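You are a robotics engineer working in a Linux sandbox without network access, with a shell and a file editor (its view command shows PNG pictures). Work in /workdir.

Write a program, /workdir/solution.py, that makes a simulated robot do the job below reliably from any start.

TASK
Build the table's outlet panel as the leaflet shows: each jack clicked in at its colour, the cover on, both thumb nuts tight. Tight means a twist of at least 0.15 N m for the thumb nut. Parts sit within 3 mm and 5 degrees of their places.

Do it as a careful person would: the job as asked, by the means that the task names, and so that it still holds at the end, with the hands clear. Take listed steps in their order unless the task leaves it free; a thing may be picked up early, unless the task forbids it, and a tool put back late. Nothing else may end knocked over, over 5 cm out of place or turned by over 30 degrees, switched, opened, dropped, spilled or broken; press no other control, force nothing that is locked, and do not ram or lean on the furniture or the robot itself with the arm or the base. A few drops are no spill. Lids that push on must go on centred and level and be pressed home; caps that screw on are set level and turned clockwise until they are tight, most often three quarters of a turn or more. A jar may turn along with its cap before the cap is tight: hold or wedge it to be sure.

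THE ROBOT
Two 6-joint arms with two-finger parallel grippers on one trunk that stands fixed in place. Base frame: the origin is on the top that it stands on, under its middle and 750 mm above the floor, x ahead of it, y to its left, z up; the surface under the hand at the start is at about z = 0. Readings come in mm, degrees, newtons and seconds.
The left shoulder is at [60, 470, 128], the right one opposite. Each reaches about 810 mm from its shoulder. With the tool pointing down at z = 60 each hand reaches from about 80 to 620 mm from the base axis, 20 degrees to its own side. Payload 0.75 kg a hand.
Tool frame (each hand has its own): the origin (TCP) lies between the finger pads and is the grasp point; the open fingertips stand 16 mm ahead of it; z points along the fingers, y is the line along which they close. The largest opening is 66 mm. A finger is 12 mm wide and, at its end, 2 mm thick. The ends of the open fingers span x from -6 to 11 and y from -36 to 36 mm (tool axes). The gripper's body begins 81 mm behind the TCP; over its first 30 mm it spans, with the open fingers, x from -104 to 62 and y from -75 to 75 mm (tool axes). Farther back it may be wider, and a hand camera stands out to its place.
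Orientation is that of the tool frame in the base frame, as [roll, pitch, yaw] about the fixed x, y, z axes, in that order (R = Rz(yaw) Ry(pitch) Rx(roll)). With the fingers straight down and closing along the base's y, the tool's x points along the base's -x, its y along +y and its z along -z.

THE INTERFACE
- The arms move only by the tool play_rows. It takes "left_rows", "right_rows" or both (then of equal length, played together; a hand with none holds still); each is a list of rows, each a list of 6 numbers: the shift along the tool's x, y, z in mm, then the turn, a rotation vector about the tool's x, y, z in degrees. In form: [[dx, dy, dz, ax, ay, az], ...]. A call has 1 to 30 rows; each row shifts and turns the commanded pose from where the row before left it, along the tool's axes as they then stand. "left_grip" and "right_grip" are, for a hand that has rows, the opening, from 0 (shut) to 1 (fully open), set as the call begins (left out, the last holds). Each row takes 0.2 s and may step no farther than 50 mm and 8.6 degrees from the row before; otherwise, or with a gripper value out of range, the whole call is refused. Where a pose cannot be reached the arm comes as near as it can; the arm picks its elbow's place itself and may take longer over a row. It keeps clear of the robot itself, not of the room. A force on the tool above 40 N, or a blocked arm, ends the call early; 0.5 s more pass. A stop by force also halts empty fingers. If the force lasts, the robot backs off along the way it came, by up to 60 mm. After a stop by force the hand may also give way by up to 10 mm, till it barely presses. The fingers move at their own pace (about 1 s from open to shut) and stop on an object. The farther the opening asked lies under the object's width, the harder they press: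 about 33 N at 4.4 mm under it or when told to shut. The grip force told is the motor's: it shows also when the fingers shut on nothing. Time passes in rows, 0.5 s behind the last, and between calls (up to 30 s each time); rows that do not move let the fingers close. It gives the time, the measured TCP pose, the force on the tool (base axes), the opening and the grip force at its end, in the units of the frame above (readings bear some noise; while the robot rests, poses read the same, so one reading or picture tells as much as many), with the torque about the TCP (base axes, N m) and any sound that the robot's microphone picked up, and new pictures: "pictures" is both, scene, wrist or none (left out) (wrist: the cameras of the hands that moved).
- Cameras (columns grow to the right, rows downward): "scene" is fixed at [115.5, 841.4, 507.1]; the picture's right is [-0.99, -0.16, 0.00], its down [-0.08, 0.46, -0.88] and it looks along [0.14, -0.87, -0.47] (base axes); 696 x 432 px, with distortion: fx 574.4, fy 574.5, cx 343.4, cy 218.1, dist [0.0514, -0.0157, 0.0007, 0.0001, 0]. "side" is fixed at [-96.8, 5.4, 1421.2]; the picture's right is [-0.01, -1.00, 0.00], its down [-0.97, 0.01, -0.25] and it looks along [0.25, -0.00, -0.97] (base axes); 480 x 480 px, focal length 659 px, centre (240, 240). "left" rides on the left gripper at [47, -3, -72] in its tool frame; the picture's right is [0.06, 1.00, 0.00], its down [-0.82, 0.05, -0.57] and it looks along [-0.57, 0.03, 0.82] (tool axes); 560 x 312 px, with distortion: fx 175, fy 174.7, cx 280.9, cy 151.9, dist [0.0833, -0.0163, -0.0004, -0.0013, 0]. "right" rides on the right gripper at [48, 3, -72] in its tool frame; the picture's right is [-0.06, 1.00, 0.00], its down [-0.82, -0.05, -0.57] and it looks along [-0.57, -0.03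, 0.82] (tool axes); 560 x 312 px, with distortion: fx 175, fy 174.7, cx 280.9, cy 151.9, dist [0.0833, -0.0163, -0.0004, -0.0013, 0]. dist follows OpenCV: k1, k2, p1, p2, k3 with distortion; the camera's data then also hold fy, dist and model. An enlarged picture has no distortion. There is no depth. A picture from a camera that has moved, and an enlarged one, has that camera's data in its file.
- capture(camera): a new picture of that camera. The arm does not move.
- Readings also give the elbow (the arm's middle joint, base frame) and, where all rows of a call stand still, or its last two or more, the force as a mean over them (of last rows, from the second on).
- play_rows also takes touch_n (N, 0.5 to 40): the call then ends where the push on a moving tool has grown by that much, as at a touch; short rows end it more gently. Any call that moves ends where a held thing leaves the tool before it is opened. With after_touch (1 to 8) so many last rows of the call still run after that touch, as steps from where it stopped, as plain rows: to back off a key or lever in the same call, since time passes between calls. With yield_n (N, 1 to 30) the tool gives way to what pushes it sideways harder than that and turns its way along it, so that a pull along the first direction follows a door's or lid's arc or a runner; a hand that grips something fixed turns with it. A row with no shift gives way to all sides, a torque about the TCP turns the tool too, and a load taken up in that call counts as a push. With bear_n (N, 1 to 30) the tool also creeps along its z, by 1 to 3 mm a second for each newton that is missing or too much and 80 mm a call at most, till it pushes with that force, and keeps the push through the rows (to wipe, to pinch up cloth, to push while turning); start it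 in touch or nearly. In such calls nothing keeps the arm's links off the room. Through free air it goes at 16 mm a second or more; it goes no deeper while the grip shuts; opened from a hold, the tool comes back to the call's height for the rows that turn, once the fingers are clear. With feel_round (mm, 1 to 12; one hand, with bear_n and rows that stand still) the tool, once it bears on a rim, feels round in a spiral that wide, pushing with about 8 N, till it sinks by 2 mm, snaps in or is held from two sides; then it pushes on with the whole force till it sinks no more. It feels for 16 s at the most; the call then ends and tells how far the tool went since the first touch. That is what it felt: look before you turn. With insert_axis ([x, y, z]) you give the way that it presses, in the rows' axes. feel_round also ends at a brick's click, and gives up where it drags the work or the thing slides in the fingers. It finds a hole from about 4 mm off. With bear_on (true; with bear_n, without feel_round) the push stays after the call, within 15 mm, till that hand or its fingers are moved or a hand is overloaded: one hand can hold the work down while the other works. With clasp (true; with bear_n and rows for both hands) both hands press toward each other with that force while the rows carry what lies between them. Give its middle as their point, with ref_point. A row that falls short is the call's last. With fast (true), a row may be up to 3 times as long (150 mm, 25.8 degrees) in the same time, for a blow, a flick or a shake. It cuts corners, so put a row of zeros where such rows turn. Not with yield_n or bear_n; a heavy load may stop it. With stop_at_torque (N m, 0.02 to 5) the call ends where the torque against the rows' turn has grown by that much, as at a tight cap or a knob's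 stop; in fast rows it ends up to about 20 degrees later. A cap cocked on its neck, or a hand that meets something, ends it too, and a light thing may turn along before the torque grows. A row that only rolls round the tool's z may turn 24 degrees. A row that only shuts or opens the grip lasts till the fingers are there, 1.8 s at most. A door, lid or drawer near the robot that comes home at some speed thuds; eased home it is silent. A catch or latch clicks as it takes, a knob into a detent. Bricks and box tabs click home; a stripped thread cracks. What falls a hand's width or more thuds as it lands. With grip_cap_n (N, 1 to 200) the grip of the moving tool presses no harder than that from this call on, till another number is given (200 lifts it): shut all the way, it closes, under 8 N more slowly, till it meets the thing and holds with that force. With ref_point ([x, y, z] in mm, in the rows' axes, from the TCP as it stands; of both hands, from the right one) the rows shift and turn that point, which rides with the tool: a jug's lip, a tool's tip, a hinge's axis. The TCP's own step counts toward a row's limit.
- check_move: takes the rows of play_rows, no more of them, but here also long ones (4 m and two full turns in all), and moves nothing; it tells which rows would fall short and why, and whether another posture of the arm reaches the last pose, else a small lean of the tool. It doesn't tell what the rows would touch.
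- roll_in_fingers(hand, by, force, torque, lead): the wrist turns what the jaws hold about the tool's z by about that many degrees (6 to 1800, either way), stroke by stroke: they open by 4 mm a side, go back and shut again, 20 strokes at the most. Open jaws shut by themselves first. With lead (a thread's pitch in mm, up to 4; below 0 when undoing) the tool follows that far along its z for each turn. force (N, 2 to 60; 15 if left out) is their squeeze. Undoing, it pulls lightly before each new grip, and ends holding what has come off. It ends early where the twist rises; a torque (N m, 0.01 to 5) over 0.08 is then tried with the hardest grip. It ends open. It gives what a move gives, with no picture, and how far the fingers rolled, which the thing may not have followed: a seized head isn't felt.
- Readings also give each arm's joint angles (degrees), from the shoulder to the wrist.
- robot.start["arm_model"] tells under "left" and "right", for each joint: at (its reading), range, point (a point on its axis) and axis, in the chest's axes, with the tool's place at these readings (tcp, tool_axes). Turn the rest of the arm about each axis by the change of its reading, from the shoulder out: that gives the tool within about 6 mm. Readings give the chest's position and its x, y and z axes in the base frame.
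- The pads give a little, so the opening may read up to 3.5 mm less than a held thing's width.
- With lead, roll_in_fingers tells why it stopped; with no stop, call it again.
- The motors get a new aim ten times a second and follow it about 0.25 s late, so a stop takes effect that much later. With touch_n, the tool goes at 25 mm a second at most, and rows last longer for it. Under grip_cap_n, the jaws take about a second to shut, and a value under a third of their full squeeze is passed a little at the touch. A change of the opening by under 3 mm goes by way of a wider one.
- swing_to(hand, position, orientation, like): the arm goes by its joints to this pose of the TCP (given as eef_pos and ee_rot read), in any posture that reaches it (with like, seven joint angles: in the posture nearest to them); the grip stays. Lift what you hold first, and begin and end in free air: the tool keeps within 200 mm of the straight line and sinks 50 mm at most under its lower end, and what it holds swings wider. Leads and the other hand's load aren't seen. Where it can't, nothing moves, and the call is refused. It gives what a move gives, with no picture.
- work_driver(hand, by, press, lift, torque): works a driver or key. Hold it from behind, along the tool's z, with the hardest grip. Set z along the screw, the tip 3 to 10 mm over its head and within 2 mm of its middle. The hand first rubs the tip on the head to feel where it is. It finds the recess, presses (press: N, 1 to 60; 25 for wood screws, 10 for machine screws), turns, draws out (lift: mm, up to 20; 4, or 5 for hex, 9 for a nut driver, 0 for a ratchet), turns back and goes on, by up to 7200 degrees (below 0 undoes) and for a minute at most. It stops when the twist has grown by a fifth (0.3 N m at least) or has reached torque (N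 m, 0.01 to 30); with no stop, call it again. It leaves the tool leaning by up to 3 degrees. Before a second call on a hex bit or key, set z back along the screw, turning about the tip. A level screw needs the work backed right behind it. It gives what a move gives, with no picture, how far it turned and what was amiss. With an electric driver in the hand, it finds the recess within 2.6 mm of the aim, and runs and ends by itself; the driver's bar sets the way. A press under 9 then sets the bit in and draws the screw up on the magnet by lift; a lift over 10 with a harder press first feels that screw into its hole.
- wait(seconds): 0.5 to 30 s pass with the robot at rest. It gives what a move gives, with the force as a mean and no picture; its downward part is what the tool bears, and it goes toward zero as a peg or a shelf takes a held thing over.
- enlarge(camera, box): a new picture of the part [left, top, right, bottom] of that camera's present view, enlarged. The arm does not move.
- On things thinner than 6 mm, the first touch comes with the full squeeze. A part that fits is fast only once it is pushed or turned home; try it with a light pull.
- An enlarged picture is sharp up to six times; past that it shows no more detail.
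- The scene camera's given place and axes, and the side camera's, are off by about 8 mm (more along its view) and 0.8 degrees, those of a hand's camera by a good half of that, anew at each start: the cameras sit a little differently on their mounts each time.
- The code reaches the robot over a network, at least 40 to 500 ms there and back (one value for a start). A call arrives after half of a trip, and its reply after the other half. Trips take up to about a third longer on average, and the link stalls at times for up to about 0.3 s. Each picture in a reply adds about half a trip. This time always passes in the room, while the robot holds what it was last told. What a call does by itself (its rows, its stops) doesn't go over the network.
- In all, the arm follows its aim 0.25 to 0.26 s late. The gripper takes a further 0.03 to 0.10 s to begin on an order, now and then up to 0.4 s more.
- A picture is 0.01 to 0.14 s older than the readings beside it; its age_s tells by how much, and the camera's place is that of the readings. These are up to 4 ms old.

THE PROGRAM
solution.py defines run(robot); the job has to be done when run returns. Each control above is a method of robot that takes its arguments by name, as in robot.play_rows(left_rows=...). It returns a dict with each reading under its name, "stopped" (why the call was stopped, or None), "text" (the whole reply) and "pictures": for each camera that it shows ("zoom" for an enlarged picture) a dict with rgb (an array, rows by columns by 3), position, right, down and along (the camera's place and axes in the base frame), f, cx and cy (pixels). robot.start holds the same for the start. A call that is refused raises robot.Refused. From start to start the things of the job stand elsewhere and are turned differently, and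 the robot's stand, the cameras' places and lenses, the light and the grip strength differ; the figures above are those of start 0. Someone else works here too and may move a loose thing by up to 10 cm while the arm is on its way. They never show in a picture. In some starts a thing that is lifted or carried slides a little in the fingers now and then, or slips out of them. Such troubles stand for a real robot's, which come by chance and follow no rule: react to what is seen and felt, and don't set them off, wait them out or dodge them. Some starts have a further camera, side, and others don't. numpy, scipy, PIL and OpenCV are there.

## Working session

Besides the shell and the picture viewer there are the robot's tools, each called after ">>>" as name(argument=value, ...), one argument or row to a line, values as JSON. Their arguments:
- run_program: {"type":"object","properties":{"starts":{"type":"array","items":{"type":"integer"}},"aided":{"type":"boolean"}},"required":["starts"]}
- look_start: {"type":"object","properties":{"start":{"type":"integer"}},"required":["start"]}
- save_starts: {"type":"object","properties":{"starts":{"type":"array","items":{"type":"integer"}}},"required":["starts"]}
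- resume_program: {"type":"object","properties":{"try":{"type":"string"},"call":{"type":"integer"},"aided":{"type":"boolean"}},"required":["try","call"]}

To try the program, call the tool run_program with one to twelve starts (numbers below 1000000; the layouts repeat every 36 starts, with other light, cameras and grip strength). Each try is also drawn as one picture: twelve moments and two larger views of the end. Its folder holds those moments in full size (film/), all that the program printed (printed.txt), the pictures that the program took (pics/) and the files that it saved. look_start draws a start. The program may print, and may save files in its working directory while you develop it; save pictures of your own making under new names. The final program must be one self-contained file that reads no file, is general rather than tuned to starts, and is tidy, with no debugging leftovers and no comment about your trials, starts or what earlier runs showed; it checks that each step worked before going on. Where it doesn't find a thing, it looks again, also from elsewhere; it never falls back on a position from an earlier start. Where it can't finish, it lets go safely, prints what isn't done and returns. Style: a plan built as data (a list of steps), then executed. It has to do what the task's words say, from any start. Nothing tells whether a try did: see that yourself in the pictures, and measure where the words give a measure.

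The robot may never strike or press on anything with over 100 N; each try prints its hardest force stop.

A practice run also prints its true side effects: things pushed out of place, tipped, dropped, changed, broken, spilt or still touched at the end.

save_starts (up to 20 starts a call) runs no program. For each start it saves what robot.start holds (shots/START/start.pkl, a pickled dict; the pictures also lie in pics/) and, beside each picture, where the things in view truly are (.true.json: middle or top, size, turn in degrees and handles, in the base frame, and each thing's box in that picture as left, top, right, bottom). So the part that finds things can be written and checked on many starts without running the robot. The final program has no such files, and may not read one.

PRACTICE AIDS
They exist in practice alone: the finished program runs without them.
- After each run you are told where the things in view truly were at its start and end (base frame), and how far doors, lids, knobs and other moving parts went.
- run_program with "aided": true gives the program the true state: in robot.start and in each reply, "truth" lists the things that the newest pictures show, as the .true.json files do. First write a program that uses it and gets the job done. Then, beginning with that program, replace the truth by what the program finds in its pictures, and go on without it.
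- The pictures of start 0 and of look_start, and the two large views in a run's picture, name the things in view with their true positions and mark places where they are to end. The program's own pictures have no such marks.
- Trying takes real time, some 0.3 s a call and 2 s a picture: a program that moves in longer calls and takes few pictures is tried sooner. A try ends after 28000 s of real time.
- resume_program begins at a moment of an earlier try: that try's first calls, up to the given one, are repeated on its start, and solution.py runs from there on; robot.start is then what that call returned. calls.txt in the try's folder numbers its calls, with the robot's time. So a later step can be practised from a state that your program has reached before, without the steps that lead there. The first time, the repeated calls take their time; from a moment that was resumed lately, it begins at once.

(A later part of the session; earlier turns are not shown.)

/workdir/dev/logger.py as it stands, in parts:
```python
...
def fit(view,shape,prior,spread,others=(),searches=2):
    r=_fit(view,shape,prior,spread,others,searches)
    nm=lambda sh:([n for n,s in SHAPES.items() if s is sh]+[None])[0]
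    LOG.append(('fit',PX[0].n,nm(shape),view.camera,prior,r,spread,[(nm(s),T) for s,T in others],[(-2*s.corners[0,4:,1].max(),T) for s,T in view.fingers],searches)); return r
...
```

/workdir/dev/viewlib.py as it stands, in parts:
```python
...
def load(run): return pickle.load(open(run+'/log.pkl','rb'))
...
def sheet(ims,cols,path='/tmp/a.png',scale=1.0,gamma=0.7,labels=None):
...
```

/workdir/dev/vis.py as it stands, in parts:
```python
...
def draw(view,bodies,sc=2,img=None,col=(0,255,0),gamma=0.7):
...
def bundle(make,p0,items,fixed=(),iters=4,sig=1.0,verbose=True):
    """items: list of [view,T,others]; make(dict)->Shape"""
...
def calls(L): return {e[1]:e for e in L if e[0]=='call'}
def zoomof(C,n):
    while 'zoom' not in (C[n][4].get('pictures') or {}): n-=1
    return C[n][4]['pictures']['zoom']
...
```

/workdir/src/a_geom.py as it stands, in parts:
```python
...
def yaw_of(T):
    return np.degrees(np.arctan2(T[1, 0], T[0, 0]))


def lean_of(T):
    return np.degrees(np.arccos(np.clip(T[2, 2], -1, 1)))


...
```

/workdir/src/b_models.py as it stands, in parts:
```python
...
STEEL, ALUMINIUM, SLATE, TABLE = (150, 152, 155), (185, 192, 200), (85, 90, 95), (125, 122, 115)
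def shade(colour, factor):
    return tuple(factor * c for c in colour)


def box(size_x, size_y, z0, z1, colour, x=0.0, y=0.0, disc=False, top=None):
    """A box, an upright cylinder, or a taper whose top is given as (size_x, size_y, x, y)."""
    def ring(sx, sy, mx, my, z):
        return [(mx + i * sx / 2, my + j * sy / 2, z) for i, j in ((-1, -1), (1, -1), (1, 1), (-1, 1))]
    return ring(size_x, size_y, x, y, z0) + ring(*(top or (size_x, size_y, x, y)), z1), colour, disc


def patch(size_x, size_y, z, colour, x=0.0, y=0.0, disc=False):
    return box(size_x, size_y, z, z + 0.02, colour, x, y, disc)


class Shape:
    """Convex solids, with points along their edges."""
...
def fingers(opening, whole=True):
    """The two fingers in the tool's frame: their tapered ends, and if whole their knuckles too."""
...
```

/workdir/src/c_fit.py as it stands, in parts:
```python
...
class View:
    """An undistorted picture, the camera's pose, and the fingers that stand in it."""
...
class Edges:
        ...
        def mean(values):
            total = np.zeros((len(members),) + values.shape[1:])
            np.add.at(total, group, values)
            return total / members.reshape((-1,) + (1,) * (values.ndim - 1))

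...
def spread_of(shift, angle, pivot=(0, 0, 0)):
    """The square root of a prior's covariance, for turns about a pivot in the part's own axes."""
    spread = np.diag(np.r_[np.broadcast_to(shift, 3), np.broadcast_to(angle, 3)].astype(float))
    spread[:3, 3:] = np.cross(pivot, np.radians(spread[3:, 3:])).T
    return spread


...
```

```bash
cd /workdir && cat src/h_plan.py src/i_work.py; cat dev/build.sh dev/logger.py dev/e7.py
```

```text
# ---------------------------------------------------------------- choosing grasps

# tip: how high the fingertips hold the part for fitting it; across: the axes along which they may close then;
# turns: the turns under which it is the same; entry: how far above its seat it may first touch;
# clear: how far above its seat it is clear of its neighbours.
Kind = namedtuple("Kind", "tip across turns entry clear")
MODULE = Kind(17, (1,), (0, 180), 12, 40)
JACK = Kind(18, (1, 0), (0, 180), 22, 26)
KINDS = dict.fromkeys(("mains", "fuse", "charger", "video", "blank"), MODULE) | {
    "white carrier": MODULE._replace(turns=(0,)), "black carrier": MODULE._replace(turns=(0,)),
    "barrier": Kind(17, (0, 1), (0, 180), 12, 16), "end block": Kind(16, (1,), (0, 180), 50, 54),
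    "red jack": JACK, "yellow jack": JACK, "blue jack": JACK, "green jack": JACK,
    "cover": Kind(8, (1,), (0, 180), 20, 42), "nut": Kind(3, (0, 1), tuple(range(0, 360, 30)), 14, 18)}

Grasp = namedtuple("Grasp", "arm hold width opening roll cost")


class Thing:
    def __init__(self, name, T, score=0.0):
        self.name, self.T, self.score, self.fitted = name, T, score, False
        self.shape, self.kind = SHAPES[name], KINDS.get(name)

    @property
    def middle(self):
        return apply(self.T, (0, 0, self.shape.size[2] / 2))

    @property
    def upright(self):
        return lean_of(self.T) < 30


def corners_of(shape, T):
    return apply(T, shape.corners.reshape(-1, 3))


def hand_points(opening):
    """Points on the fingers, open this far, and on the gripper's body."""
    points = [(FINGER_X + x * (5.5 + 0.235 * back), side * (opening / 2 + out * (1.5 + 0.36 * back)), FINGER_TIP - back)
              for back in (0, 5, 10, 16, 22, 30, 40, 55, 70) for x in (-1, -0.3, 0.3, 1) for side in (-1, 1) for out in (0, 1)]
    points += [(x, y, z) for x in np.linspace(-104, 62, 9) for y in np.linspace(-75, 75, 7) for z in (-81, -111)]
    return np.array(points + [(x, y, -68) for x in (35, 50, 66) for y in (-22, 0, 22)])


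class Room:
    """What stands on the table, as boxes, to keep the hands clear of."""

    def __init__(self, things, chassis, arms):
        boxes = [(thing.T, thing.shape.lo.min(0), thing.shape.hi.max(0)) for thing in things]
        boxes += [(chassis, (-187, -25.5, 0), (187, 25.5, BAY_TOP)), (chassis, (-187, -46, 0), (187, 46, BAY_FLOOR))]
        boxes += [(chassis, (x - 3, -3, 0), (x + 3, 3, STUD_TOP)) for x in (-STUD_X, STUD_X)]
        boxes += [(np.eye(4), (-45, -45, 0), (45, 45, 600)), (np.eye(4), (-58, -58, 0), (58, 58, 60))]
        self.back = np.array([inv(b[0]) for b in boxes])
        self.lo, self.hi = (np.array([b[i] for b in boxes], float) for i in (1, 2))
        self.shoulders = [arm.kin.shoulder[:2] for arm in arms]
        self.leaflet = chassis[0, 3] + 165

    def gap(self, points):
        local = np.einsum("bij,pj->bpi", self.back[:, :3, :3], points) + self.back[:, None, :3, 3]
        beyond = np.maximum(self.lo[:, None] - local, local - self.hi[:, None])
        gaps = [(norm(np.maximum(beyond, 0)) + np.minimum(beyond.max(2), 0)).min(), 2 * points[:, 2].min() + 2]
        for at in self.shoulders:
            out = norm(points[:, :2] - at)
            gaps += [np.maximum(out - 98, points[:, 2] - 20).min(), (out - 55).min()]
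        return min(gaps)

    def cost(self, tool, opening):
        """Grows as the hand comes near anything; infinite where it would touch."""
        points = hand_points(opening)
        world, body = apply(tool, points), points[:, 2] < -60
        gap = min(self.gap(world[~body]), self.gap(world[body]) - 4)
        near = world[abs(world[:, 1]) < 260]
        over = np.max(near[:, 0] - 0.4 * near[:, 2] - self.leaflet, initial=0)
        return np.inf if gap < 0.5 else 60 / gap + over / 2


def holding(axis, sign, tilt, tip):
    """The tool's pose in a part's frame, closing along one of its level axes, with the fingertips' middle at tip."""
    R = down((90, 0)[axis] + 90 * (1 - sign), tilt)
    return pose(tip - R @ (FINGER_X, 0, FINGER_TIP), R)


def posture(arm, T, roll=0.0):
    """The cost of working at this tool pose and coming down on it, and the joint angles there."""
    low, high = arm.joints_for(T, roll), arm.joints_for(raised(T, 85), roll)
    if not (arm.reaches(low) and arm.reaches(high) and abs(low[5] - high[5]) < 90 and low[4] > 20):
        return np.inf, low
    return max(0, 58 - low[2]) / 2 + max(0, abs(low[5]) - 150) / 2, low


def grasps(arms, thing, T, room, fitting):
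    """The ways to take the thing at T, best first: for fitting it, or else for moving or tipping it."""
    size, found = thing.shape.size, []
    if fitting:
        frame, axes, tilts = np.eye(4), thing.kind.across, range(-35, 36, 5)
    else:
        up = T[2, :3].round()
        level = np.eye(3)[np.flatnonzero(up == 0)[0]]
        frame = pose((0, 0, size[2] / 2) - up * size / 2, np.c_[level, np.cross(up, level), up])
        size, axes, tilts = abs(frame[:3, :3].T @ size), (0, 1), (0, 10, -10, 20, -20, 30, -30, 40, -40, 45, -45, 50, -50)
    for axis in axes:
        for sign in (1, -1):
            for tilt in tilts if size[axis] < FULL_OPENING - 10 else ():
                rise = 5 * abs(np.sin(np.radians(tilt)))
                height = thing.kind.tip + rise if fitting or (thing.upright and abs(tilt) < 35) else max(size[2] / 2 - 3, 1.5) + rise
                hold = frame @ holding(axis, sign, tilt, np.array([0, 0, height]))
                if thing.name == "nut":
                    hold = hold @ pose((FINGER_X - 0.5, 0, 0))
                price = {opening: room.cost(T @ hold, opening) + extra
                         for opening, extra in ((size[axis] + 14, 0), (size[axis] + 7, 6))}
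                opening = min(price, key=price.get)
                for arm in arms if np.isfinite(price[opening]) else ():
                    cost, q = posture(arm, T @ hold)
                    cost += price[opening] + (abs(tilt) / 3 if thing.name != "nut" else 3 * abs(tilt)) + 3 * axes.index(axis)
                    if np.isfinite(cost):
                        found.append(Grasp(arm, hold, size[axis], opening, q[5], cost))
    return sorted(found, key=lambda g: g.cost)


def best_route(choices, goals, room, extra=lambda grasp, goal: 0):
    """The cheapest (cost, grasp, goal) that takes a thing to one of the goals."""
    best = (np.inf, None, None)
    for grasp in choices:
        for goal in goals if grasp.cost < best[0] else ():
            cost = grasp.cost + posture(grasp.arm, goal @ grasp.hold)[0] + extra(grasp, goal)
            if cost < best[0]:
                cost += room.cost(goal @ grasp.hold, grasp.width + 6)
                best = (cost, grasp, goal) if cost < best[0] else best
    return best
# ---------------------------------------------------------------- handling the parts

def in_part(spread, hold):
    """A spread given in the tool's axes, about the fingertips, as one in the held part's axes."""
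    R, tip = hold[:3, :3], apply(hold, (FINGER_X, 0, FINGER_TIP - 4))
    turns = R * spread[3:]
    return np.block([[R * spread[:3], np.cross(tip, np.radians(turns).T).T], [np.zeros((3, 3)), turns]])


class Bench:
    def __init__(self, robot):
        self.robot = robot
        self.arms = [Arm(robot, hand) for hand in ("left", "right")]
        self.calibration = Calibration(self.arms)
        self.things, self.chassis, self.busy = [], None, None

    def use(self, arm):
        """Sends the other arm out of the way."""
        if self.busy is not arm:
            self.arms[arm is self.arms[0]].park()
        self.busy = arm

    def room(self, without=None):
        return Room([t for t in self.things if t is not without], self.chassis.T, self.arms)

    def around(self, view, *without):
        """The things that may hide others in this view."""
        near = [t for t in self.things + [self.chassis] if t not in without]
        return [(t.shape, t.T) for t in near if t.shape.size[0] > 100 or
                np.all(abs(view.pixels(t.middle) - view.centre) < view.centre + 100)]

    def relocate(self, view, thing, shift=3.0, angle=2.0):
        """Corrects a resting thing's pose from a view; tells whether the view showed it there."""
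        up = abs(thing.T[2, :3])
        spread = spread_of(shift + (2.5 - shift) * up, 0.6 + (angle - 0.6) * up, (0, 0, thing.shape.size[2] / 2))
        T, found, _ = fit(view, thing.shape, thing.T, spread, self.around(view, thing), searches=3)
        if found > 0.45:
            thing.T = T
        return found > 0.45

    def pick(self, thing, grasp):
        arm, top = grasp.arm, corners_of(thing.shape, thing.T)[:, 2].max()
        self.use(arm)
        over = top + 6 - apply(thing.T @ grasp.hold, (FINGER_X, 0, FINGER_TIP))[2]
        arm.travel(arm.joints_for(raised(thing.T @ grasp.hold, over + 45)), opening=min(grasp.opening + 20, FULL_OPENING))
        if not self.relocate(arm.picture(), thing, 5, 3):
            raise Trouble(f"the {thing.name} is not where it was")
        for attempt in range(4):
            arm.settle_on(raised(thing.T @ grasp.hold, over + 2), 20, opening=grasp.opening)
            if not self.relocate(arm.picture(), thing, 1.5, 1):
                raise Trouble(f"the {thing.name} is not where it was")
            miss = inv(raised(thing.T @ grasp.hold, over + 2)) @ arm.tool
            if norm(miss[:2, 3]) < 1.5 and norm(turn_of(miss[:3, :3])) < 2:
                break
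        arm.must(arm.move(thing.T @ grasp.hold, 5))
        hold = inv(thing.T) @ arm.tool
        arm.hold_still(1, opening=0)
        arm.hold_still(2)
        if abs(arm.opening + 1 - grasp.width) > 3.5:
            raise Trouble(f"the fingers did not close on the {thing.name}")
        slip = step_of(inv(grasp.hold) @ hold) * (1, 0, 1, 0, 1, 0)
        self.hold = grasp.hold @ step(slip)
        arm.must(arm.follow((arm.joints_for(raised(arm.tool, 15), arm.q[5]), 4), (arm.joints_for(raised(arm.tool, 50), arm.q[5]), 15)))

    def carry(self, arm, thing, T):
        depth = self.hold[2, 3] if thing.upright else 30
        arm.travel(arm.joints_for(T @ self.hold), TRAVEL_HEIGHT + depth + 5)

    def feel_hold(self, arm, view, thing):
        """Finds how the thing sits in the fingers."""
        for spread in ((1.2, 0.4, 1.2, 0.6, 1.2, 0.6), (4, 0.6, 4, 1, 8, 1)):
            T, found, _ = fit(view, thing.shape, arm.tool @ inv(self.hold), in_part(np.array(spread), self.hold), searches=2)
            if found > 0.55:
                self.hold, thing.T = inv(T) @ arm.tool, T
                return
        raise Trouble(f"the {thing.name} is not seen in the fingers")

    def sight(self, arm, thing, base):
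        """Measures, in one picture, the held thing and the base that it goes into."""
        view = arm.picture()
        self.feel_hold(arm, view, thing)
        spread = spread_of(1.5, 0.4, apply(inv(self.chassis.T), arm.tool[:3, 3]))
        T, found, _ = fit(view, self.chassis.shape, self.chassis.T, spread, self.around(view, self.chassis))
        if found < 0.4:
            raise Trouble("the chassis is not where it was")
        self.shift_panel(T)
        if base is not self.chassis:
            spread = spread_of((0.6, 0.6, 0.2), (0.2, 0.2, 0.7))
            T, found, _ = fit(view, base.shape, base.T, spread, self.around(view, base), searches=1)
            base.T = T if found > 0.4 else base.T

    def shift_panel(self, T):
        """Takes a new pose of the chassis for all that is fitted to it."""
        change = T @ inv(self.chassis.T)
        for thing in self.things:
            thing.T = change @ thing.T if thing.fitted else thing.T
        self.chassis.T = T

    def miss(self, arm, goal):
        """How far the held thing's foot is from lying over its goal, and how high it is."""
        off = inv(goal) @ arm.tool @ inv(self.hold)
        return off[:2, 3], off[2, 3], yaw_of(off)

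    def lower_into(self, arm, thing, base, seat):
        """Brings the held thing down into its seat, given in the base's frame."""
        kind = thing.kind
        self.shift_panel(self.calibration.chassis)
        self.carry(arm, thing, raised(base.T @ seat, kind.clear + 40))
        arm.settle_on(raised(base.T @ seat @ self.hold, kind.clear + 8), 20)
        self.sight(arm, thing, base)
        for attempt in range(6):
            arm.settle_on(raised(base.T @ seat @ self.hold, kind.entry + 5), max(20, kind.clear - kind.entry))
            self.sight(arm, thing, base)
            off, height, yaw = self.miss(arm, base.T @ seat)
            note("near", thing.name, off, height, yaw)
            if norm(off) > 0.7 + 0.15 * attempt:
                continue
            arm.must(arm.move(raised(base.T @ seat @ self.hold, -2), 3))
            off, height, yaw = self.miss(arm, base.T @ seat)
            note("down", thing.name, off, height, yaw, arm.reply[arm.hand + "_force"])
            if height < kind.entry - 6:
                return
            self.sight(arm, thing, base)
        raise Trouble(f"the {thing.name} does not go in")

    def let_go(self, arm, thing, width):
        thing.T = arm.tool @ inv(self.hold)
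        arm.follow((arm.q, 5))
        arm.hold_still(3, opening=width + 8)
        arm.follow((arm.joints_for(raised(arm.tool, 25), arm.q[5]), 6), (arm.joints_for(raised(arm.tool, 50), arm.q[5]), 15))

    def set_down(self, arm, thing, T, width):
        self.carry(arm, thing, raised(T, 50))
        arm.settle_on(raised(T @ self.hold, 14), 20)
        self.feel_hold(arm, arm.picture(), thing)
        arm.must(arm.move(raised(T @ self.hold, -4), 3))
        self.let_go(arm, thing, width)
        thing.T = T

    def spots(self, thing):
        room = self.room(thing)
        ring = np.array([(r * np.cos(a), r * np.sin(a), 4) for r in (0, 15) for a in np.arange(0, 6, 1.0)])
        spots = []
        for x in range(110, 500, 20):
            for y in range(-140, 141, 20):
                gap = min(room.gap(ring + (x, y, 0) + (0, 0, 12)), room.leaflet - x - 30)
                if gap > 25 and room.gap(ring + (x, y, 0)) > 9:
                    spots.append((max(arm.bearing((x, y))[1] for arm in self.arms) - 2 * min(gap, 34), x, y))
        return [s[1:] for s in sorted(spots)]

    def route(self, thing, goals):
        room = self.room(thing)
        direct = best_route(grasps(self.arms, thing, thing.T, room, True), goals, room)
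        if direct[0] < 45:
            return direct[1:] + (True,)
        best, choices = direct + (True,), grasps(self.arms, thing, thing.T, room, False)
        for x, y in self.spots(thing)[:6]:
            for yaw in range(0, 360, 30):
                stop = flat(x, y, 0, yaw)
                cost, grasp, _ = best_route(choices, [stop], room)
                if cost + 15 < best[0]:
                    cost += 15 + best_route(grasps(self.arms, thing, stop, room, True), goals, room)[0]
                    best = (cost, grasp, stop, False) if cost < best[0] else best
            if np.isfinite(best[0]) and best[0] < 70:
                break
        if best[1] is None:
            raise Trouble(f"there is no way to take the {thing.name}")
        return best[1:]

    def fetch(self, thing, base, seat):
        """Takes the thing up in the way that suits its seat; returns the grasp and the seat as turned."""
        for hop in range(4):
            self.shift_panel(self.calibration.chassis)
            grasp, goal, last = self.route(thing, [base.T @ seat @ flat(0, 0, 0, a) for a in thing.kind.turns])
            note("route", thing.name, grasp.arm.hand, round(lean_of(grasp.hold) - 180), grasp.width, round(grasp.cost), last, goal[:2, 3])
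            self.pick(thing, grasp)
            if last:
                return grasp, inv(base.T) @ goal
            self.set_down(grasp.arm, thing, goal, grasp.width)
        raise Trouble(f"the {thing.name} could not be brought within reach")

    def insert(self, thing, base, seat):
        grasp, seat = self.fetch(thing, base, seat)
        self.lower_into(grasp.arm, thing, base, seat)
        self.let_go(grasp.arm, thing, grasp.width)
        thing.T, thing.fitted = base.T @ seat, True
        view = grasp.arm.picture()
        self.relocate(view, thing, 1.5, 2)
        note("seated", thing.name, step_of(inv(base.T @ seat) @ thing.T))
        thing.T = base.T @ seat
#!/bin/bash
cd /workdir; python3 - "$@" <<'P'
import glob,sys
parts=[open(f).read().rstrip('\n') for f in sorted(glob.glob('src/[a-z]_*.py'))+['dev/logger.py']+['dev/'+a for a in sys.argv[1:]]]
s='import os\nos.environ["OMP_NUM_THREADS"]=os.environ["OPENBLAS_NUM_THREADS"]="1"\n'+'\n\n\n'.join(parts)+'\n'
compile(s,'s','exec'); open('solution.py','w').write(s)
P
date
import pickle, time, traceback, json, glob, os
np.set_printoptions(suppress=True,linewidth=200,precision=1)
LOG=[]; NOTES=[]; PX=[None]
class Proxy:
    def __init__(s,r): s.r=r; s.start=r.start; s.Refused=r.Refused; s.n=0; s.t=0; PX[0]=s
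    def __getattr__(s,name):
        f=getattr(s.r,name)
        def g(**k):
            r=f(**k); s.n+=1; s.t=r.get('time_s',s.t)
            LOG.append(('call',s.n,name,k,r))
            snd=[(a,b) for a,b in r.items() if 'sound' in a or 'heard' in a]
            if r.get('stopped') or snd: note('reply',name,r.get('stopped'),snd)
            return r
        return g
def note(*a):
    NOTES.append('%d %.0f '%(PX[0].n,PX[0].t)+' '.join(('%.1f'%x if isinstance(x,float) else str(x)) for x in a)); open('notes.txt','a').write(NOTES[-1]+'\n')
_fit=fit
def fit(view,shape,prior,spread,others=(),searches=2):
    r=_fit(view,shape,prior,spread,others,searches)
    nm=lambda sh:([n for n,s in SHAPES.items() if s is sh]+[None])[0]
    LOG.append(('fit',PX[0].n,nm(shape),view.camera,prior,r,spread,[(nm(s),T) for s,T in others],[(-2*s.corners[0,4:,1].max(),T) for s,T in view.fingers],searches)); return r
def save(): pickle.dump(LOG,open('log.pkl','wb'))
NAMES={'outlet chassis':'chassis','outlet cover':'cover','barrier':'barrier','end block':'end block','mains module':'mains','fuse module':'fuse','charger module':'charger','video module':'video','blank module':'blank'}
def start_no(): return int(os.getcwd().split('start')[-1].split('_')[0])
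def truth(s):
    th={}
    for f in sorted(glob.glob(f'/workdir/shots/{s%36}/pics/*.true.json'),key=lambda f:'side' not in f):
        for t in json.load(open(f))['things']: th.setdefault((t['name'],tuple(t['centre'])),t)
    out=[]; car=['white carrier','black carrier']; jk=['red jack','yellow jack','blue jack']
    for t in th.values():
        n=NAMES.get(t['name']) or (car.pop(0) if 'carrier' in t['name'] else jk.pop(0))
        out.append((n,flat(*t['centre'][:2],t['foot_top_z'][0],t['yaw']),t['tilt']))
    return out
def dump(b,tag):
    st=dict(n=PX[0].n,place=b.calibration.place,arms=[{k:v for k,v in a.__dict__.items() if k not in('robot','kin','reply')} for a in b.arms],things=[(t.name,t.T,t.fitted) for t in b.things],chassis=b.chassis.T,busy=b.arms.index(b.busy) if b.busy else None)
    pickle.dump(st,open('state_%s.pkl'%tag,'wb')); note('state',tag)
def restore(b,path):
    st=pickle.load(open(path,'rb')); b.calibration.place=st['place']
    for a,d in zip(b.arms,st['arms']): a.__dict__.update(d)
    b.things=[]
    for n,T,f in st['things']: b.things.append(Thing(n,T)); b.things[-1].fitted=f
    b.chassis=Thing('chassis',st['chassis']); b.busy=None if st['busy'] is None else b.arms[st['busy']]
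def run(robot):
    robot=Proxy(robot); t0=time.time()
    b=Bench(robot); cal=b.calibration
    try:
        for a in b.arms[::-1]:
            b.use(a); a.sync(); cal.first_look(a); cal.tour(a)
        tr=truth(start_no()); b.chassis=Thing('chassis',cal.chassis); D=cal.chassis@inv(tr[0][1])
        b.things=[Thing(n,pose(cal.chassis[:3,3]-tr[0][1][:3,3])@T) for n,T,_ in tr[1:]]
        dump(b,'cal')
        for i,(n,x) in enumerate([('barrier',0),('mains',-124.4),('mains',-76.9),('fuse',-40.65),('charger',-15.65),('video',15.65),('blank',135.65),('white carrier',51.9),('black carrier',99.4)]):
            t=[t for t in b.things if t.name==n and not t.fitted][0]
            b.insert(t,b.chassis,flat(x,0,4)); dump(b,i)
    except Exception: print(traceback.format_exc()[-600:])
    print('t',robot.t,round(time.time()-t0),round(time.process_time()))
    save()
```

```bash
cd /workdir && cat dev/vis.py dev/viewlib.py dev/t15.py; cat runs/011_start0/notes.txt | tail -50; ls runs/011_start0 runs/011_start0/film; cat runs/011_start0/printed.txt | tail -30
```

```text
import glob
for f in sorted(glob.glob('/workdir/src/[a-y]_*.py')): exec(compile(open(f).read().replace('self.count = len(members)','self.count = len(members); self.dbg=(keep,mean,normal)'),f,'exec'))
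from viewlib import *
np.set_printoptions(suppress=True,linewidth=200,precision=2)
def campose(p): return pose(p['position'],Rotation.from_matrix(np.c_[p['right'],p['down'],p['along']]).as_matrix())
def undist(p):
    if 'dist' not in p: return p
    K=np.array([[p['f'],0,p['cx']-.5],[0,p['fy'],p['cy']-.5],[0,0,1]]); K2=K.copy(); K2[1,1]=p['f']
    q=dict(p); q['rgb']=cv2.undistort(p['rgb'],K,np.array(p['dist']),None,K2); return q
def draw(view,bodies,sc=2,img=None,col=(0,255,0),gamma=0.7):
    if img is None: img=cv2.resize((255*(view.rgb/255.)**gamma).astype(np.uint8),None,fx=sc,fy=sc,interpolation=cv2.INTER_CUBIC)
    for k,(sh,T) in enumerate(bodies):
        e=Edges(view,sh,T,bodies[:k]+bodies[k+1:],1)
        if not e.count: continue
        s,t=e.peaks()
        for uv,n,ss,tt in zip(e.uv,e.normal,s,t):
            d=np.array([n[1],-n[0]])*2.5
            a,b=[tuple(np.round(((uv+x*d+.5)*sc-.5)*16).astype(int)) for x in(-1,1)]
            cv2.line(img,a,b,col if tt>.4 and abs(ss)<1.1 else (255,0,255),1,cv2.LINE_AA,4)
    return img
def bundle(make,p0,items,fixed=(),iters=4,sig=1.0,verbose=True):
    """items: list of [view,T,others]; make(dict)->Shape"""
    p=dict(p0); names=[k for k in p if k not in fixed]; n=len(names)
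    for it in range(iters):
        sh=make(p); alt=[make({**p,k:p[k]+1e-4}) for k in names]
        H=np.eye(n)/sig**2; g=np.array([(p0[k]-p[k])/sig**2 for k in names]); back=[]; rs=[]
        for item in items:
            v,T,oth=item[:3]
            e=Edges(v,sh,T,oth,2 if it<2 else 1)
            if e.count<8: back.append(None); continue
            keep,mean,normal=e.dbg; eye=apply(inv(T),v.camera[:3,3])
            b=v.pixels(apply(T,next(sh.edges(eye))[keep]))
            Jp=[]
            for a in alt:
                pa=next(a.edges(eye))
                Jp.append(mean(((v.pixels(apply(T,pa[keep]))-b)*normal).sum(1))/1e-4)
            Jp=np.array(Jp).T; s,t=e.peaks(); w=e.weight*t/(1+(s/(1.5 if it<2 else 1))**2)**2*4
            A=e.jacobian.T@(e.jacobian*w[:,None])+np.eye(6)*(item[3] if len(item)>3 else 1e-2); B=e.jacobian.T@(Jp*w[:,None]); a=e.jacobian.T@(w*s)
            H+=Jp.T@(Jp*w[:,None])-B.T@np.linalg.solve(A,B); g+=Jp.T@(w*s)-B.T@np.linalg.solve(A,a); back.append((A,B,a)); rs.append(np.sqrt((w*s*s).sum()/w.sum()))
        d=np.linalg.solve(H,g)
        for k,x in zip(names,d): p[k]+=x
        for item,b in zip(items,back):
            if b: item[1]=item[1]@step(np.linalg.solve(b[0],b[2]-b[1]@d))
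    sd=np.sqrt(np.diag(np.linalg.inv(H)))
    if verbose: print('rms %.2f'%np.mean(rs),' '.join('%s=%.2f(%.2f)'%(k,p[k],s) for k,s in zip(names,sd)))
    return p
def darkmask(v,top=110):
    dark=cv2.GaussianBlur(v.rgb.max(2),(0,0),2)<32; dark[:top]=0
    dark=cv2.dilate(cv2.morphologyEx(dark.astype(np.uint8),cv2.MORPH_OPEN,np.ones((9,9))),np.ones((7,7))); v.free[dark>0]=0
    v.free[cv2.dilate((v.rgb.max(2)==0).astype(np.uint8),np.ones((5,5)))>0]=0
def calls(L): return {e[1]:e for e in L if e[0]=='call'}
def zoomof(C,n):
    while 'zoom' not in (C[n][4].get('pictures') or {}): n-=1
    return C[n][4]['pictures']['zoom']
import json
NAMES={'outlet chassis':'chassis','outlet cover':'cover','barrier':'barrier','end block':'end block','mains module':'mains','fuse module':'fuse','charger module':'charger','video module':'video','blank module':'blank'}
def truth(s):
    import re
    th={}
    for f in sorted(glob.glob(f'/workdir/shots/{s%36}/pics/*.true.json'),key=lambda f:'side' not in f):
        for t in json.load(open(f))['things']: th.setdefault((t['name'],tuple(t['centre'])),t)
    out=[]; car=['white carrier','black carrier']; jk=['red jack','yellow jack','blue jack']
    for t in th.values():
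        n=NAMES.get(t['name']) or (car.pop(0) if 'carrier' in t['name'] else jk.pop(0))
        out.append((n,flat(*t['centre'][:2],t['foot_top_z'][0],t['yaw']),t['tilt']))
    return out
def survey(run):
    L=load(run); C=calls(L); out=[]
    for e in L:
        if e[0]=='view' and e[1]=='survey':
            out.append((View(zoomof(C,e[2]),e[6],[(fingers(e[5]),e[7])]),e[3],e[4]))
    return L,out
import pickle, glob, numpy as np, cv2
from PIL import Image
def lastrun(k=-1): return sorted(glob.glob('/workdir/runs/*'))[k]
def load(run): return pickle.load(open(run+'/log.pkl','rb'))
def pics(L):
    out=[]
    for e in L:
        for c,p in (e['reply'].get('pictures') or {}).items(): out.append((e['tag'],c,p,e))
    return out
def sheet(ims,cols,path='/tmp/a.png',scale=1.0,gamma=0.7,labels=None):
    ims=[cv2.resize(np.ascontiguousarray(i),None,fx=scale,fy=scale,interpolation=cv2.INTER_CUBIC if scale>1 else cv2.INTER_AREA) for i in ims]
    h=max(i.shape[0] for i in ims); w=max(i.shape[1] for i in ims)
    rows=(len(ims)+cols-1)//cols
    W=np.zeros((rows*h,cols*w,3),np.uint8)
    for k,i in enumerate(ims):
        i=(255*(i/255.)**gamma).astype(np.uint8)
        if labels: cv2.putText(i,str(labels[k]),(4,14),0,0.45,(255,255,0),1)
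        W[(k//cols)*h:(k//cols)*h+i.shape[0],(k%cols)*w:(k%cols)*w+i.shape[1]]=i
    Image.fromarray(W).save(path)
from vis import *
def mosaic(V,z=0,sc=.6):
    xs=np.arange(720,-80,-1/sc); ys=np.arange(560,-700,-1/sc); P=np.stack(np.broadcast_arrays(xs[:,None],ys[None],z),-1).astype(float)
    best=np.full(P.shape[:2],1e9); img=np.zeros(P.shape[:2]+(3,),np.uint8)
    for v,h,q in V:
        uv=v.pixels(P); d=norm(P[...,:2]-v.camera[:2,3]); m=v.shows(uv)&(d<best)
        img[m]=v.sample(v.rgb,uv)[m]; best[m]=d[m]
    for x in range(0,701,100): img[int((720-x)*sc),::4]=(0,255,0)
    for y in range(-600,501,100): img[::4,int((560-y)*sc)]=(0,255,0)
    return img
if __name__=='__main__': sheet([mosaic(survey(r)[1]) for r in ['/workdir/runs/010_start%d'%s for s in(0,4,9,16)]],2,gamma=.8)
58 83 state cal
58 83 route barrier left -25 4.0 10 True [406.7 -15.2]
75 107 near barrier [0.6 7. ] 14.6 -0.7
77 111 near barrier [0.3 1.2] 15.5 0.0
79 114 near barrier [-0.4  0.6] 16.4 0.4
80 116 down barrier [0.1 0.4] -0.5 0.1 [1.5, -3.3, 5.6]
84 120 seated barrier [-0.7 -0.7 -1.8  0.  -0.1  0.3]
84 120 state 0
84 120 route mains left 0 42.0 2 True [406.3 109.2]
99 144 near mains [-0.4  0.5] 16.2 0.0
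100 146 down mains [-0.1  0.6] 1.0 -0.2 [3.5, -3.1, 11.0]
104 151 seated mains [-0.4  0.7  0.6  0.1  0.3  0. ]
104 151 state 1
104 151 route mains right -35 42.0 19 True [406.5  61.7]
126 186 near mains [-0.9  0.4] 17.2 -0.2
128 189 near mains [-0.3  0.6] 17.0 0.3
129 191 down mains [-0.7  0.4] 1.1 0.0 [0.7, 1.6, 6.9]
133 196 seated mains [-0.9  0.3 -0.   0.1  0.4 -0.2]
133 196 state 2
133 196 route fuse left -5 42.0 6 True [406.5  25.4]
149 225 near fuse [ 1.9 -0.7] 16.2 -0.2
151 228 near fuse [-1.7  0.8] 17.6 0.3
153 231 near fuse [-0.9  0.4] 18.1 -0.1
154 234 down fuse [-0.4  0.3] 0.2 -0.2 [1.0, -1.5, 8.8]
158 239 seated fuse [-0.2  0.7 -0.2 -0.   0.1  0.6]
158 239 state 3
158 239 route charger left -10 42.0 5 True [406.6   0.4]
173 262 near charger [-0.4  0.8] 17.5 -0.1
175 265 near charger [-0.2 -1.2] 16.6 0.0
177 269 near charger [ 0.2 -0. ] 17.0 -0.1
178 271 down charger [-0.1 -0.4] 0.5 0.1 [7.6, -8.0, 12.7]
182 276 seated charger [ 0.2 -0.5  0.3 -0.1 -0.2  0. ]
182 276 state 4
182 276 route video left -20 42.0 8 True [406.7 -30.9]
199 302 near video [ 0.8 -0.3] 15.1 -0.1
201 306 near video [1.  1.1] 19.3 -0.1
203 309 near video [ 0.9 -0.7] 16.4 -0.1
205 312 near video [ 1.1 -0.8] 18.0 0.0
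207 316 near video [ 1.3 -0.6] 17.9 -0.1
209 319 near video [2.7 2. ] 29.9 0.1
runs/011_start0:
calls.txt
film
film.png
log.pkl
notes.txt
pics
printed.txt
solution.py
state_0.pkl
state_1.pkl
state_2.pkl
state_3.pkl
state_4.pkl
state_cal.pkl

runs/011_start0/film:
00_0s.png
01_19s.png
02_44s.png
03_74s.png
04_91s.png
05_111s.png
06_133s.png
07_157s.png
08_189s.png
09_241s.png
10_284s.png
11_319s.png
Traceback (most recent call last):
  File "solution.py", line 1151, in run
    b.insert(t,b.chassis,flat(x,0,4)); dump(b,i)
    ~~~~~~~~^^^^^^^^^^^^^^^^^^^^^^^^^
  File "solution.py", line 1087, in insert
    self.lower_into(grasp.arm, thing, base, seat)
    ~~~~~~~~~~~~~~~^^^^^^^^^^^^^^^^^^^^^^^^^^^^^^
  File "solution.py", line 1027, in lower_into
    raise Trouble(f"the {thing.name} does not go in")
<run_path>.Trouble: the video does not go in

t 319.2 305 38
```

View /workdir/runs/011_start0/film.png

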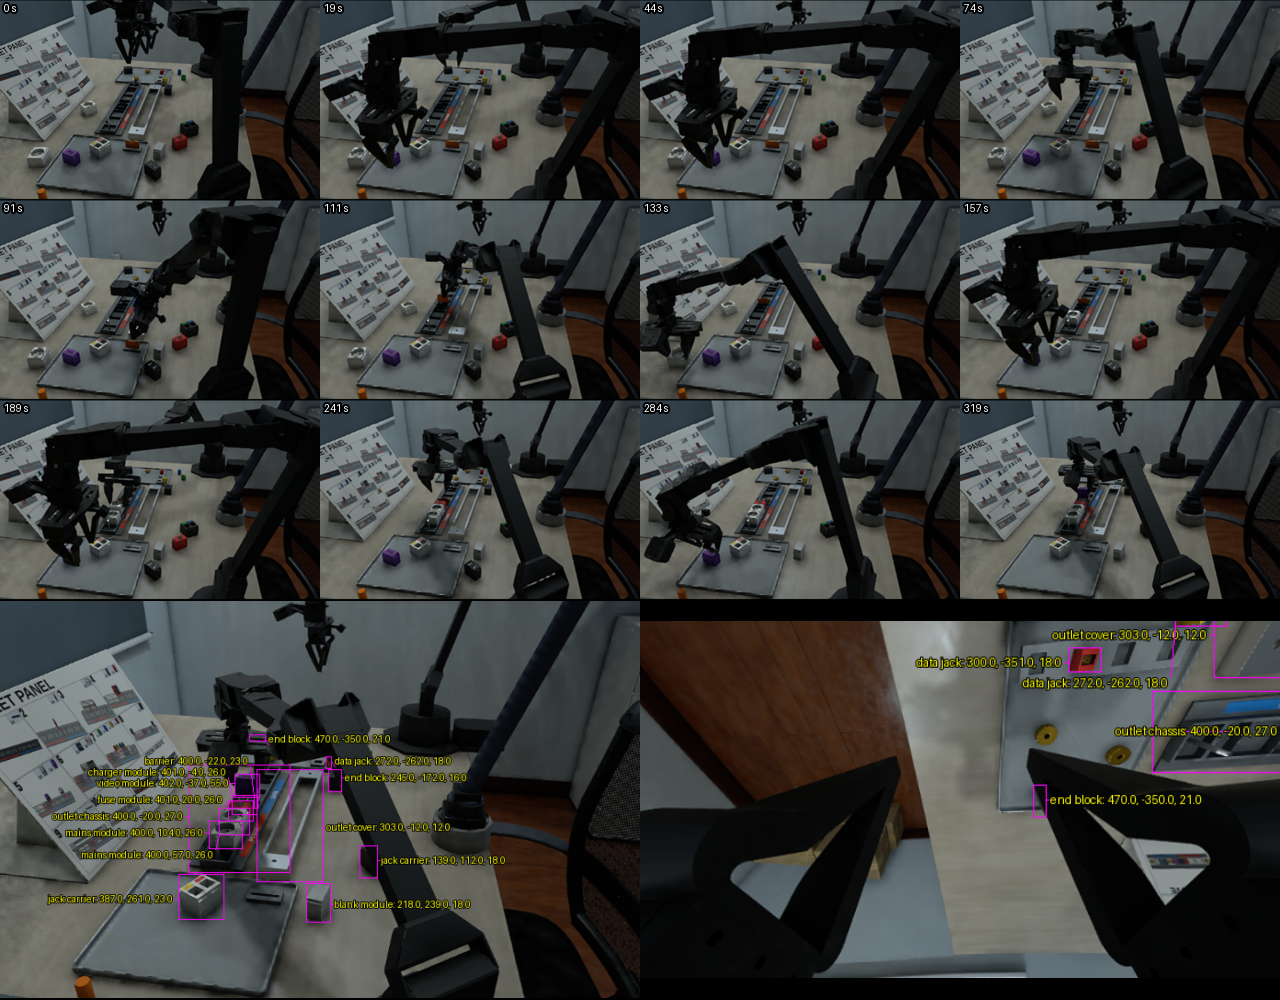

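```bash
cd /workdir && python3 -c "
import json,glob
for f in glob.glob('shots/0/pics/*side.true.json'):
    d=json.load(open(f))
    print(d.keys())
    for t in d['things']: print({k:v for k,v in t.items() if k!='box'})
    for k in d: 
        if k!='things': print(k,d[k])
"; ls start0 start0/pics
```

```text
dict_keys(['time_s', 'things'])
{'name': 'outlet chassis', 'centre': [400.0, -20.0, 27.0], 'size': [374.0, 92.0, 54.0], 'yaw': -90.0, 'tilt': 0, 'foot_top_z': [0.0, 54.0]}
{'name': 'mains module', 'centre': [543.0, 322.0, 18.0], 'size': [45.0, 42.0, 36.0], 'yaw': -81.0, 'tilt': 0, 'foot_top_z': [0.0, 37.0]}
{'name': 'jack carrier', 'centre': [387.0, 261.0, 23.0], 'size': [45.0, 42.0, 36.0], 'yaw': 64.0, 'tilt': 0, 'foot_top_z': [5.0, 42.0]}
{'name': 'video module', 'centre': [452.0, 313.0, 23.0], 'size': [22.0, 42.0, 36.0], 'yaw': -106.0, 'tilt': 0, 'foot_top_z': [5.0, 42.0]}
{'name': 'jack carrier', 'centre': [139.0, 112.0, 18.0], 'size': [45.0, 42.0, 36.0], 'yaw': 36.0, 'tilt': 0, 'foot_top_z': [0.0, 37.0]}
{'name': 'fuse module', 'centre': [163.0, 190.0, 18.0], 'size': [22.0, 42.0, 36.0], 'yaw': 130.0, 'tilt': 0, 'foot_top_z': [0.0, 37.0]}
{'name': 'mains module', 'centre': [515.0, 40.0, 18.0], 'size': [45.0, 42.0, 36.0], 'yaw': -129.0, 'tilt': 0, 'foot_top_z': [0.0, 37.0]}
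{'name': 'blank module', 'centre': [218.0, 239.0, 18.0], 'size': [22.0, 42.0, 36.0], 'yaw': -10.0, 'tilt': 0, 'foot_top_z': [0.0, 37.0]}
{'name': 'charger module', 'centre': [222.0, 321.0, 18.0], 'size': [22.0, 42.0, 36.0], 'yaw': 55.0, 'tilt': 0, 'foot_top_z': [0.0, 37.0]}
{'name': 'barrier', 'centre': [300.0, 230.0, 21.0], 'size': [4.0, 42.0, 32.0], 'yaw': -90.0, 'tilt': 0, 'foot_top_z': [5.0, 37.0]}
{'name': 'end block', 'centre': [245.0, -172.0, 16.0], 'size': [30.0, 42.0, 32.0], 'yaw': 2.0, 'tilt': 0, 'foot_top_z': [0.0, 32.0]}
{'name': 'end block', 'centre': [470.0, -350.0, 21.0], 'size': [30.0, 42.0, 32.0], 'yaw': -68.0, 'tilt': 0, 'foot_top_z': [5.0, 37.0]}
{'name': 'outlet cover', 'centre': [303.0, -12.0, 12.0], 'size': [374.0, 50.0, 24.0], 'yaw': -90.0, 'tilt': 0, 'foot_top_z': [0.0, 24.0]}
{'name': 'data jack', 'centre': [300.0, -351.0, 18.0], 'size': [15.0, 17.0, 26.0], 'yaw': -90.0, 'tilt': 0, 'foot_top_z': [5.0, 31.0]}
{'name': 'data jack', 'centre': [272.0, -262.0, 18.0], 'size': [15.0, 17.0, 26.0], 'yaw': -147.0, 'tilt': 0, 'foot_top_z': [5.0, 31.0]}
{'name': 'data jack', 'centre': [217.0, -386.0, 13.0], 'size': [15.0, 17.0, 26.0], 'yaw': 95.0, 'tilt': 0, 'foot_top_z': [0.0, 26.0]}
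time_s 0.0
start0:
pics

start0/pics:
000_left.json
000_left.png
000_right.json
000_right.png
000_scene.json
000_scene.png
000_side.json
000_side.png
```

```bash
cd /workdir/dev && cat > t17.py <<'E'
from vis import *
L=load('/workdir/runs/011_start0'); C=calls(L)
for e in L:
    if e[0]=='fit' and e[1]>58 and e[2] is not None:
        T=e[5][0]; print(e[1],e[2],T[:3,3],'%.1f lean %.1f found %.2f'%(yaw_of(T),lean_of(T),e[5][1]),'prior z %.1f'%e[4][2,3])
E
python3 t17.py | head -70
```

```text
62 barrier [301.92 234.24   4.59] -89.4 lean 0.0 found 0.59 prior z 5.0
64 barrier [301.26 235.01   3.93] -89.8 lean 0.7 found 0.72 prior z 4.6
66 barrier [301.28 233.81   5.08] -89.8 lean 0.6 found 0.59 prior z 3.9
73 barrier [404.18 -15.03  24.23] -89.5 lean 0.5 found 0.46 prior z 25.9
73 barrier [401.05 -15.38  25.93] -88.3 lean 2.4 found 0.63 prior z 25.9
73 chassis [406.04 -16.23   1.8 ] -90.1 lean 0.3 found 0.87 prior z 0.0
75 barrier [405.73 -16.3   23.38] -90.5 lean 0.3 found 0.55 prior z 23.6
75 barrier [413.09 -16.44  19.99] -90.8 lean 3.1 found 0.69 prior z 23.6
75 chassis [406.09 -15.94   1.35] -90.1 lean 0.2 found 0.85 prior z 1.8
77 barrier [407.35 -16.24  20.91] -90.1 lean 0.2 found 0.67 prior z 21.1
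77 chassis [406.13 -15.97   1.39] -90.1 lean 0.2 found 0.90 prior z 1.3
79 barrier [406.86 -15.89  22.51] -89.7 lean 0.5 found 0.60 prior z 22.7
79 chassis [406.28 -16.43   2.07] -90.1 lean 0.3 found 0.90 prior z 1.4
84 barrier [405.58 -15.74   4.3 ] -89.8 lean 0.5 found 0.70 prior z 6.1
88 mains [548.12 328.11  -3.33] -81.0 lean 0.3 found 0.92 prior z 0.0
90 mains [547.9  327.89  -3.25] -80.8 lean 0.4 found 0.93 prior z -3.3
97 mains [407.29 107.38  50.41] -90.1 lean 0.3 found 0.79 prior z 49.3
97 chassis [406.23 -15.55  -0.25] -89.9 lean 0.1 found 0.96 prior z 0.0
99 mains [406.5  109.55  20.46] -89.9 lean 0.0 found 0.81 prior z 20.4
99 chassis [406.15 -15.24   0.25] -89.9 lean 0.1 found 0.96 prior z -0.3
104 mains [406.59 109.57   4.83] -89.9 lean 0.3 found 0.97 prior z 4.2
111 mains [520.79  45.36  -2.43] -128.8 lean 0.2 found 0.98 prior z 0.0
113 mains [521.34  46.31  -2.01] -128.7 lean 1.0 found 0.85 prior z -2.4
115 mains [521.44  45.71  -1.5 ] -128.6 lean 0.8 found 0.77 prior z -2.0
117 mains [521.44  46.12  -3.1 ] -128.8 lean 1.0 found 0.80 prior z -1.5
124 mains [406.78  60.48  52.89] -89.6 lean 0.9 found 0.88 prior z 51.2
124 chassis [406.16 -15.28  -0.28] -89.9 lean 0.1 found 0.92 prior z 0.0
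126 mains [406.37  62.    20.81] -90.0 lean 0.1 found 0.89 prior z 20.7
126 chassis [406.34 -15.85  -0.14] -89.7 lean 0.2 found 0.88 prior z -0.3
128 mains [406.35  61.2   20.74] -89.5 lean 0.3 found 0.87 prior z 20.8
128 chassis [406.11 -16.07   0.09] -89.8 lean 0.3 found 0.87 prior z -0.1
133 mains [406.12  61.74   3.71] -89.9 lean 0.2 found 0.95 prior z 3.7
138 fuse [169.25 194.76  -4.76] 129.8 lean 0.2 found 0.98 prior z 0.0
140 fuse [169.3  194.38  -4.51] 129.7 lean 0.2 found 0.97 prior z -4.8
147 fuse [405.8   26.45  52.7 ] -89.9 lean 1.1 found 0.76 prior z 50.9
147 chassis [406.58 -15.48   0.36] -89.8 lean 0.2 found 0.90 prior z 0.0
149 fuse [405.53  23.24  20.78] -90.0 lean 2.1 found 0.71 prior z 20.4
149 chassis [406.35 -15.57   0.71] -89.9 lean 0.2 found 0.93 prior z 0.4
151 fuse [406.89  26.83  22.2 ] -89.5 lean 2.0 found 0.79 prior z 22.4
151 chassis [406.28 -15.66   0.79] -89.7 lean 0.3 found 0.95 prior z 0.7
153 fuse [406.66  26.05  22.77] -89.9 lean 0.2 found 0.78 prior z 22.8
153 chassis [406.49 -15.57   0.76] -89.8 lean 0.3 found 0.88 prior z 0.8
158 fuse [407.02  25.3    4.47] -89.2 lean 0.2 found 0.89 prior z 4.6
162 charger [227.69 326.13  -4.01] 55.0 lean 0.5 found 0.87 prior z 0.0
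164 charger [227.28 326.22  -3.94] 55.1 lean 0.6 found 0.91 prior z -4.0
171 charger [405.66  -0.42  47.37] 90.3 lean 0.4 found 0.81 prior z 47.1
171 chassis [406.62 -15.48   0.28] -89.7 lean 0.1 found 0.94 prior z 0.0
173 charger [405.37  -0.27  22.01] 90.0 lean 0.5 found 0.85 prior z 22.0
173 chassis [406.23 -15.62   0.59] -89.9 lean 0.1 found 0.93 prior z 0.3
175 charger [407.37  -0.18  21.22] 90.2 lean 1.0 found 0.82 prior z 21.1
175 chassis [406.23 -15.7    0.68] -89.8 lean 0.1 found 0.96 prior z 0.6
177 charger [406.24   0.19  21.49] 90.1 lean 1.4 found 0.89 prior z 21.9
177 chassis [406.27 -15.68   0.49] -89.8 lean 0.0 found 0.95 prior z 0.7
182 charger [406.7    0.13   4.77] 90.2 lean 0.2 found 0.98 prior z 4.5
186 video [456.79 318.83   2.07] -106.0 lean 0.4 found 0.91 prior z 5.0
188 video [456.96 319.38  -0.29] -106.1 lean 1.0 found 0.79 prior z 2.1
190 video [456.93 319.25  -0.26] -106.1 lean 0.9 found 0.76 prior z -0.3
197 video [406.69 -31.54  51.86] -90.1 lean 3.0 found 0.85 prior z 49.9
197 chassis [406.46 -15.4    0.2 ] -89.8 lean 0.3 found 0.95 prior z 0.0
199 video [406.78 -31.8   20.46] -89.9 lean 0.4 found 0.93 prior z 20.4
199 chassis [407.11 -15.49   1.3 ] -89.8 lean 0.5 found 0.97 prior z 0.2
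201 video [407.06 -31.78  23.71] -89.8 lean 1.8 found 0.88 prior z 23.6
201 chassis [406.02 -15.29   0.35] -89.8 lean 0.4 found 0.95 prior z 1.3
203 video [405.47 -32.08  21.34] -89.9 lean 2.7 found 0.86 prior z 21.2
203 chassis [406.19 -15.67   0.85] -89.8 lean 0.4 found 0.97 prior z 0.3
205 video [405.23 -32.24  22.42] -89.9 lean 2.2 found 0.85 prior z 22.2
205 chassis [406.09 -15.6    0.35] -89.9 lean 0.4 found 0.97 prior z 0.8
207 video [405.59 -32.49  22.86] -89.9 lean 1.5 found 0.83 prior z 22.7
207 chassis [406.25 -15.7    0.8 ] -89.8 lean 0.5 found 0.97 prior z 0.3
209 video [407.95 -33.84  34.08] -89.7 lean 1.7 found 0.85 prior z 34.6
```

```bash
cd /workdir/dev && cat > t18.py <<'E'
from vis import *
def mk(p):
    F=p['F'];Tp=p['T']
    ribs = [box(1.4, 43.3, F, p['RT'], SLATE, x) for x in (-100.7, -53.15, -28.15, -3.18, 3.18, 28.15, 75.65, 123.15)]
    solids = [box(374.5, p['W'], p['B'], 4.4, shade(SLATE, 0.85))] + ribs
    for s, colour in ((-1, (190, 75, 70)), (1, (60, 120, 185))):
        solids += [box(374.6, 3.85, F, Tp, SLATE, 0, s * 23.575),
                   box(5.5, 43.3, F, Tp, SLATE, s * 150.15),
                   box(3.5, 43.3, F, Tp, SLATE, s * 185.55),
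                   box(p['D'], p['D'], F, p['S'], STEEL, s * p['SX'], disc=True),
                   patch(146.1, 12, 4.45, colour, s * 77.15, -35.93)]
    return Shape(solids, 2.0)
items=[]
for run in ('011_start0','010_start3','010_start9'):
    L=load('/workdir/runs/'+run); C=calls(L)
    for e in L:
        if e[0]=='fit' and e[1]<59 and e[2]=='chassis' and e[5][1]>.6:
            v=View(zoomof(C,e[1]),e[3],[(fingers(o),T) for o,T in e[8]]); items.append([v,e[5][0],[]])
print(len(items))
for B,S in ((0.1,53.3),(-3.6,50.2)):
    its=[list(i) for i in items]
    p=bundle(mk,dict(F=4,T=16,RT=16,W=91.6,B=B,D=5.8,S=S,SX=168.35),its,fixed=('F',),iters=5,sig=2)
    print(np.mean([fit(v,mk(p),T,spread_of(1,.3),searches=0)[1] for v,T,_ in its]))
sh=mk(p)
ims=[draw(v,[(sh,T)],sc=1.5,gamma=.6) for v,T,_ in its[1:18:3]]
sheet(ims,2,gamma=1,scale=.8)
E
python3 t18.py
```

```text
18
rms 0.27 T=15.73(0.06) RT=15.49(0.06) W=91.57(0.05) B=-5.48(0.92) D=4.48(0.04) S=51.08(0.15) SX=168.45(0.05)
0.9172434024964853
rms 0.28 T=15.66(0.06) RT=15.45(0.06) W=91.50(0.05) B=-7.22(0.93) D=4.56(0.04) S=50.58(0.15) SX=168.52(0.05)
0.9144261826993305
```

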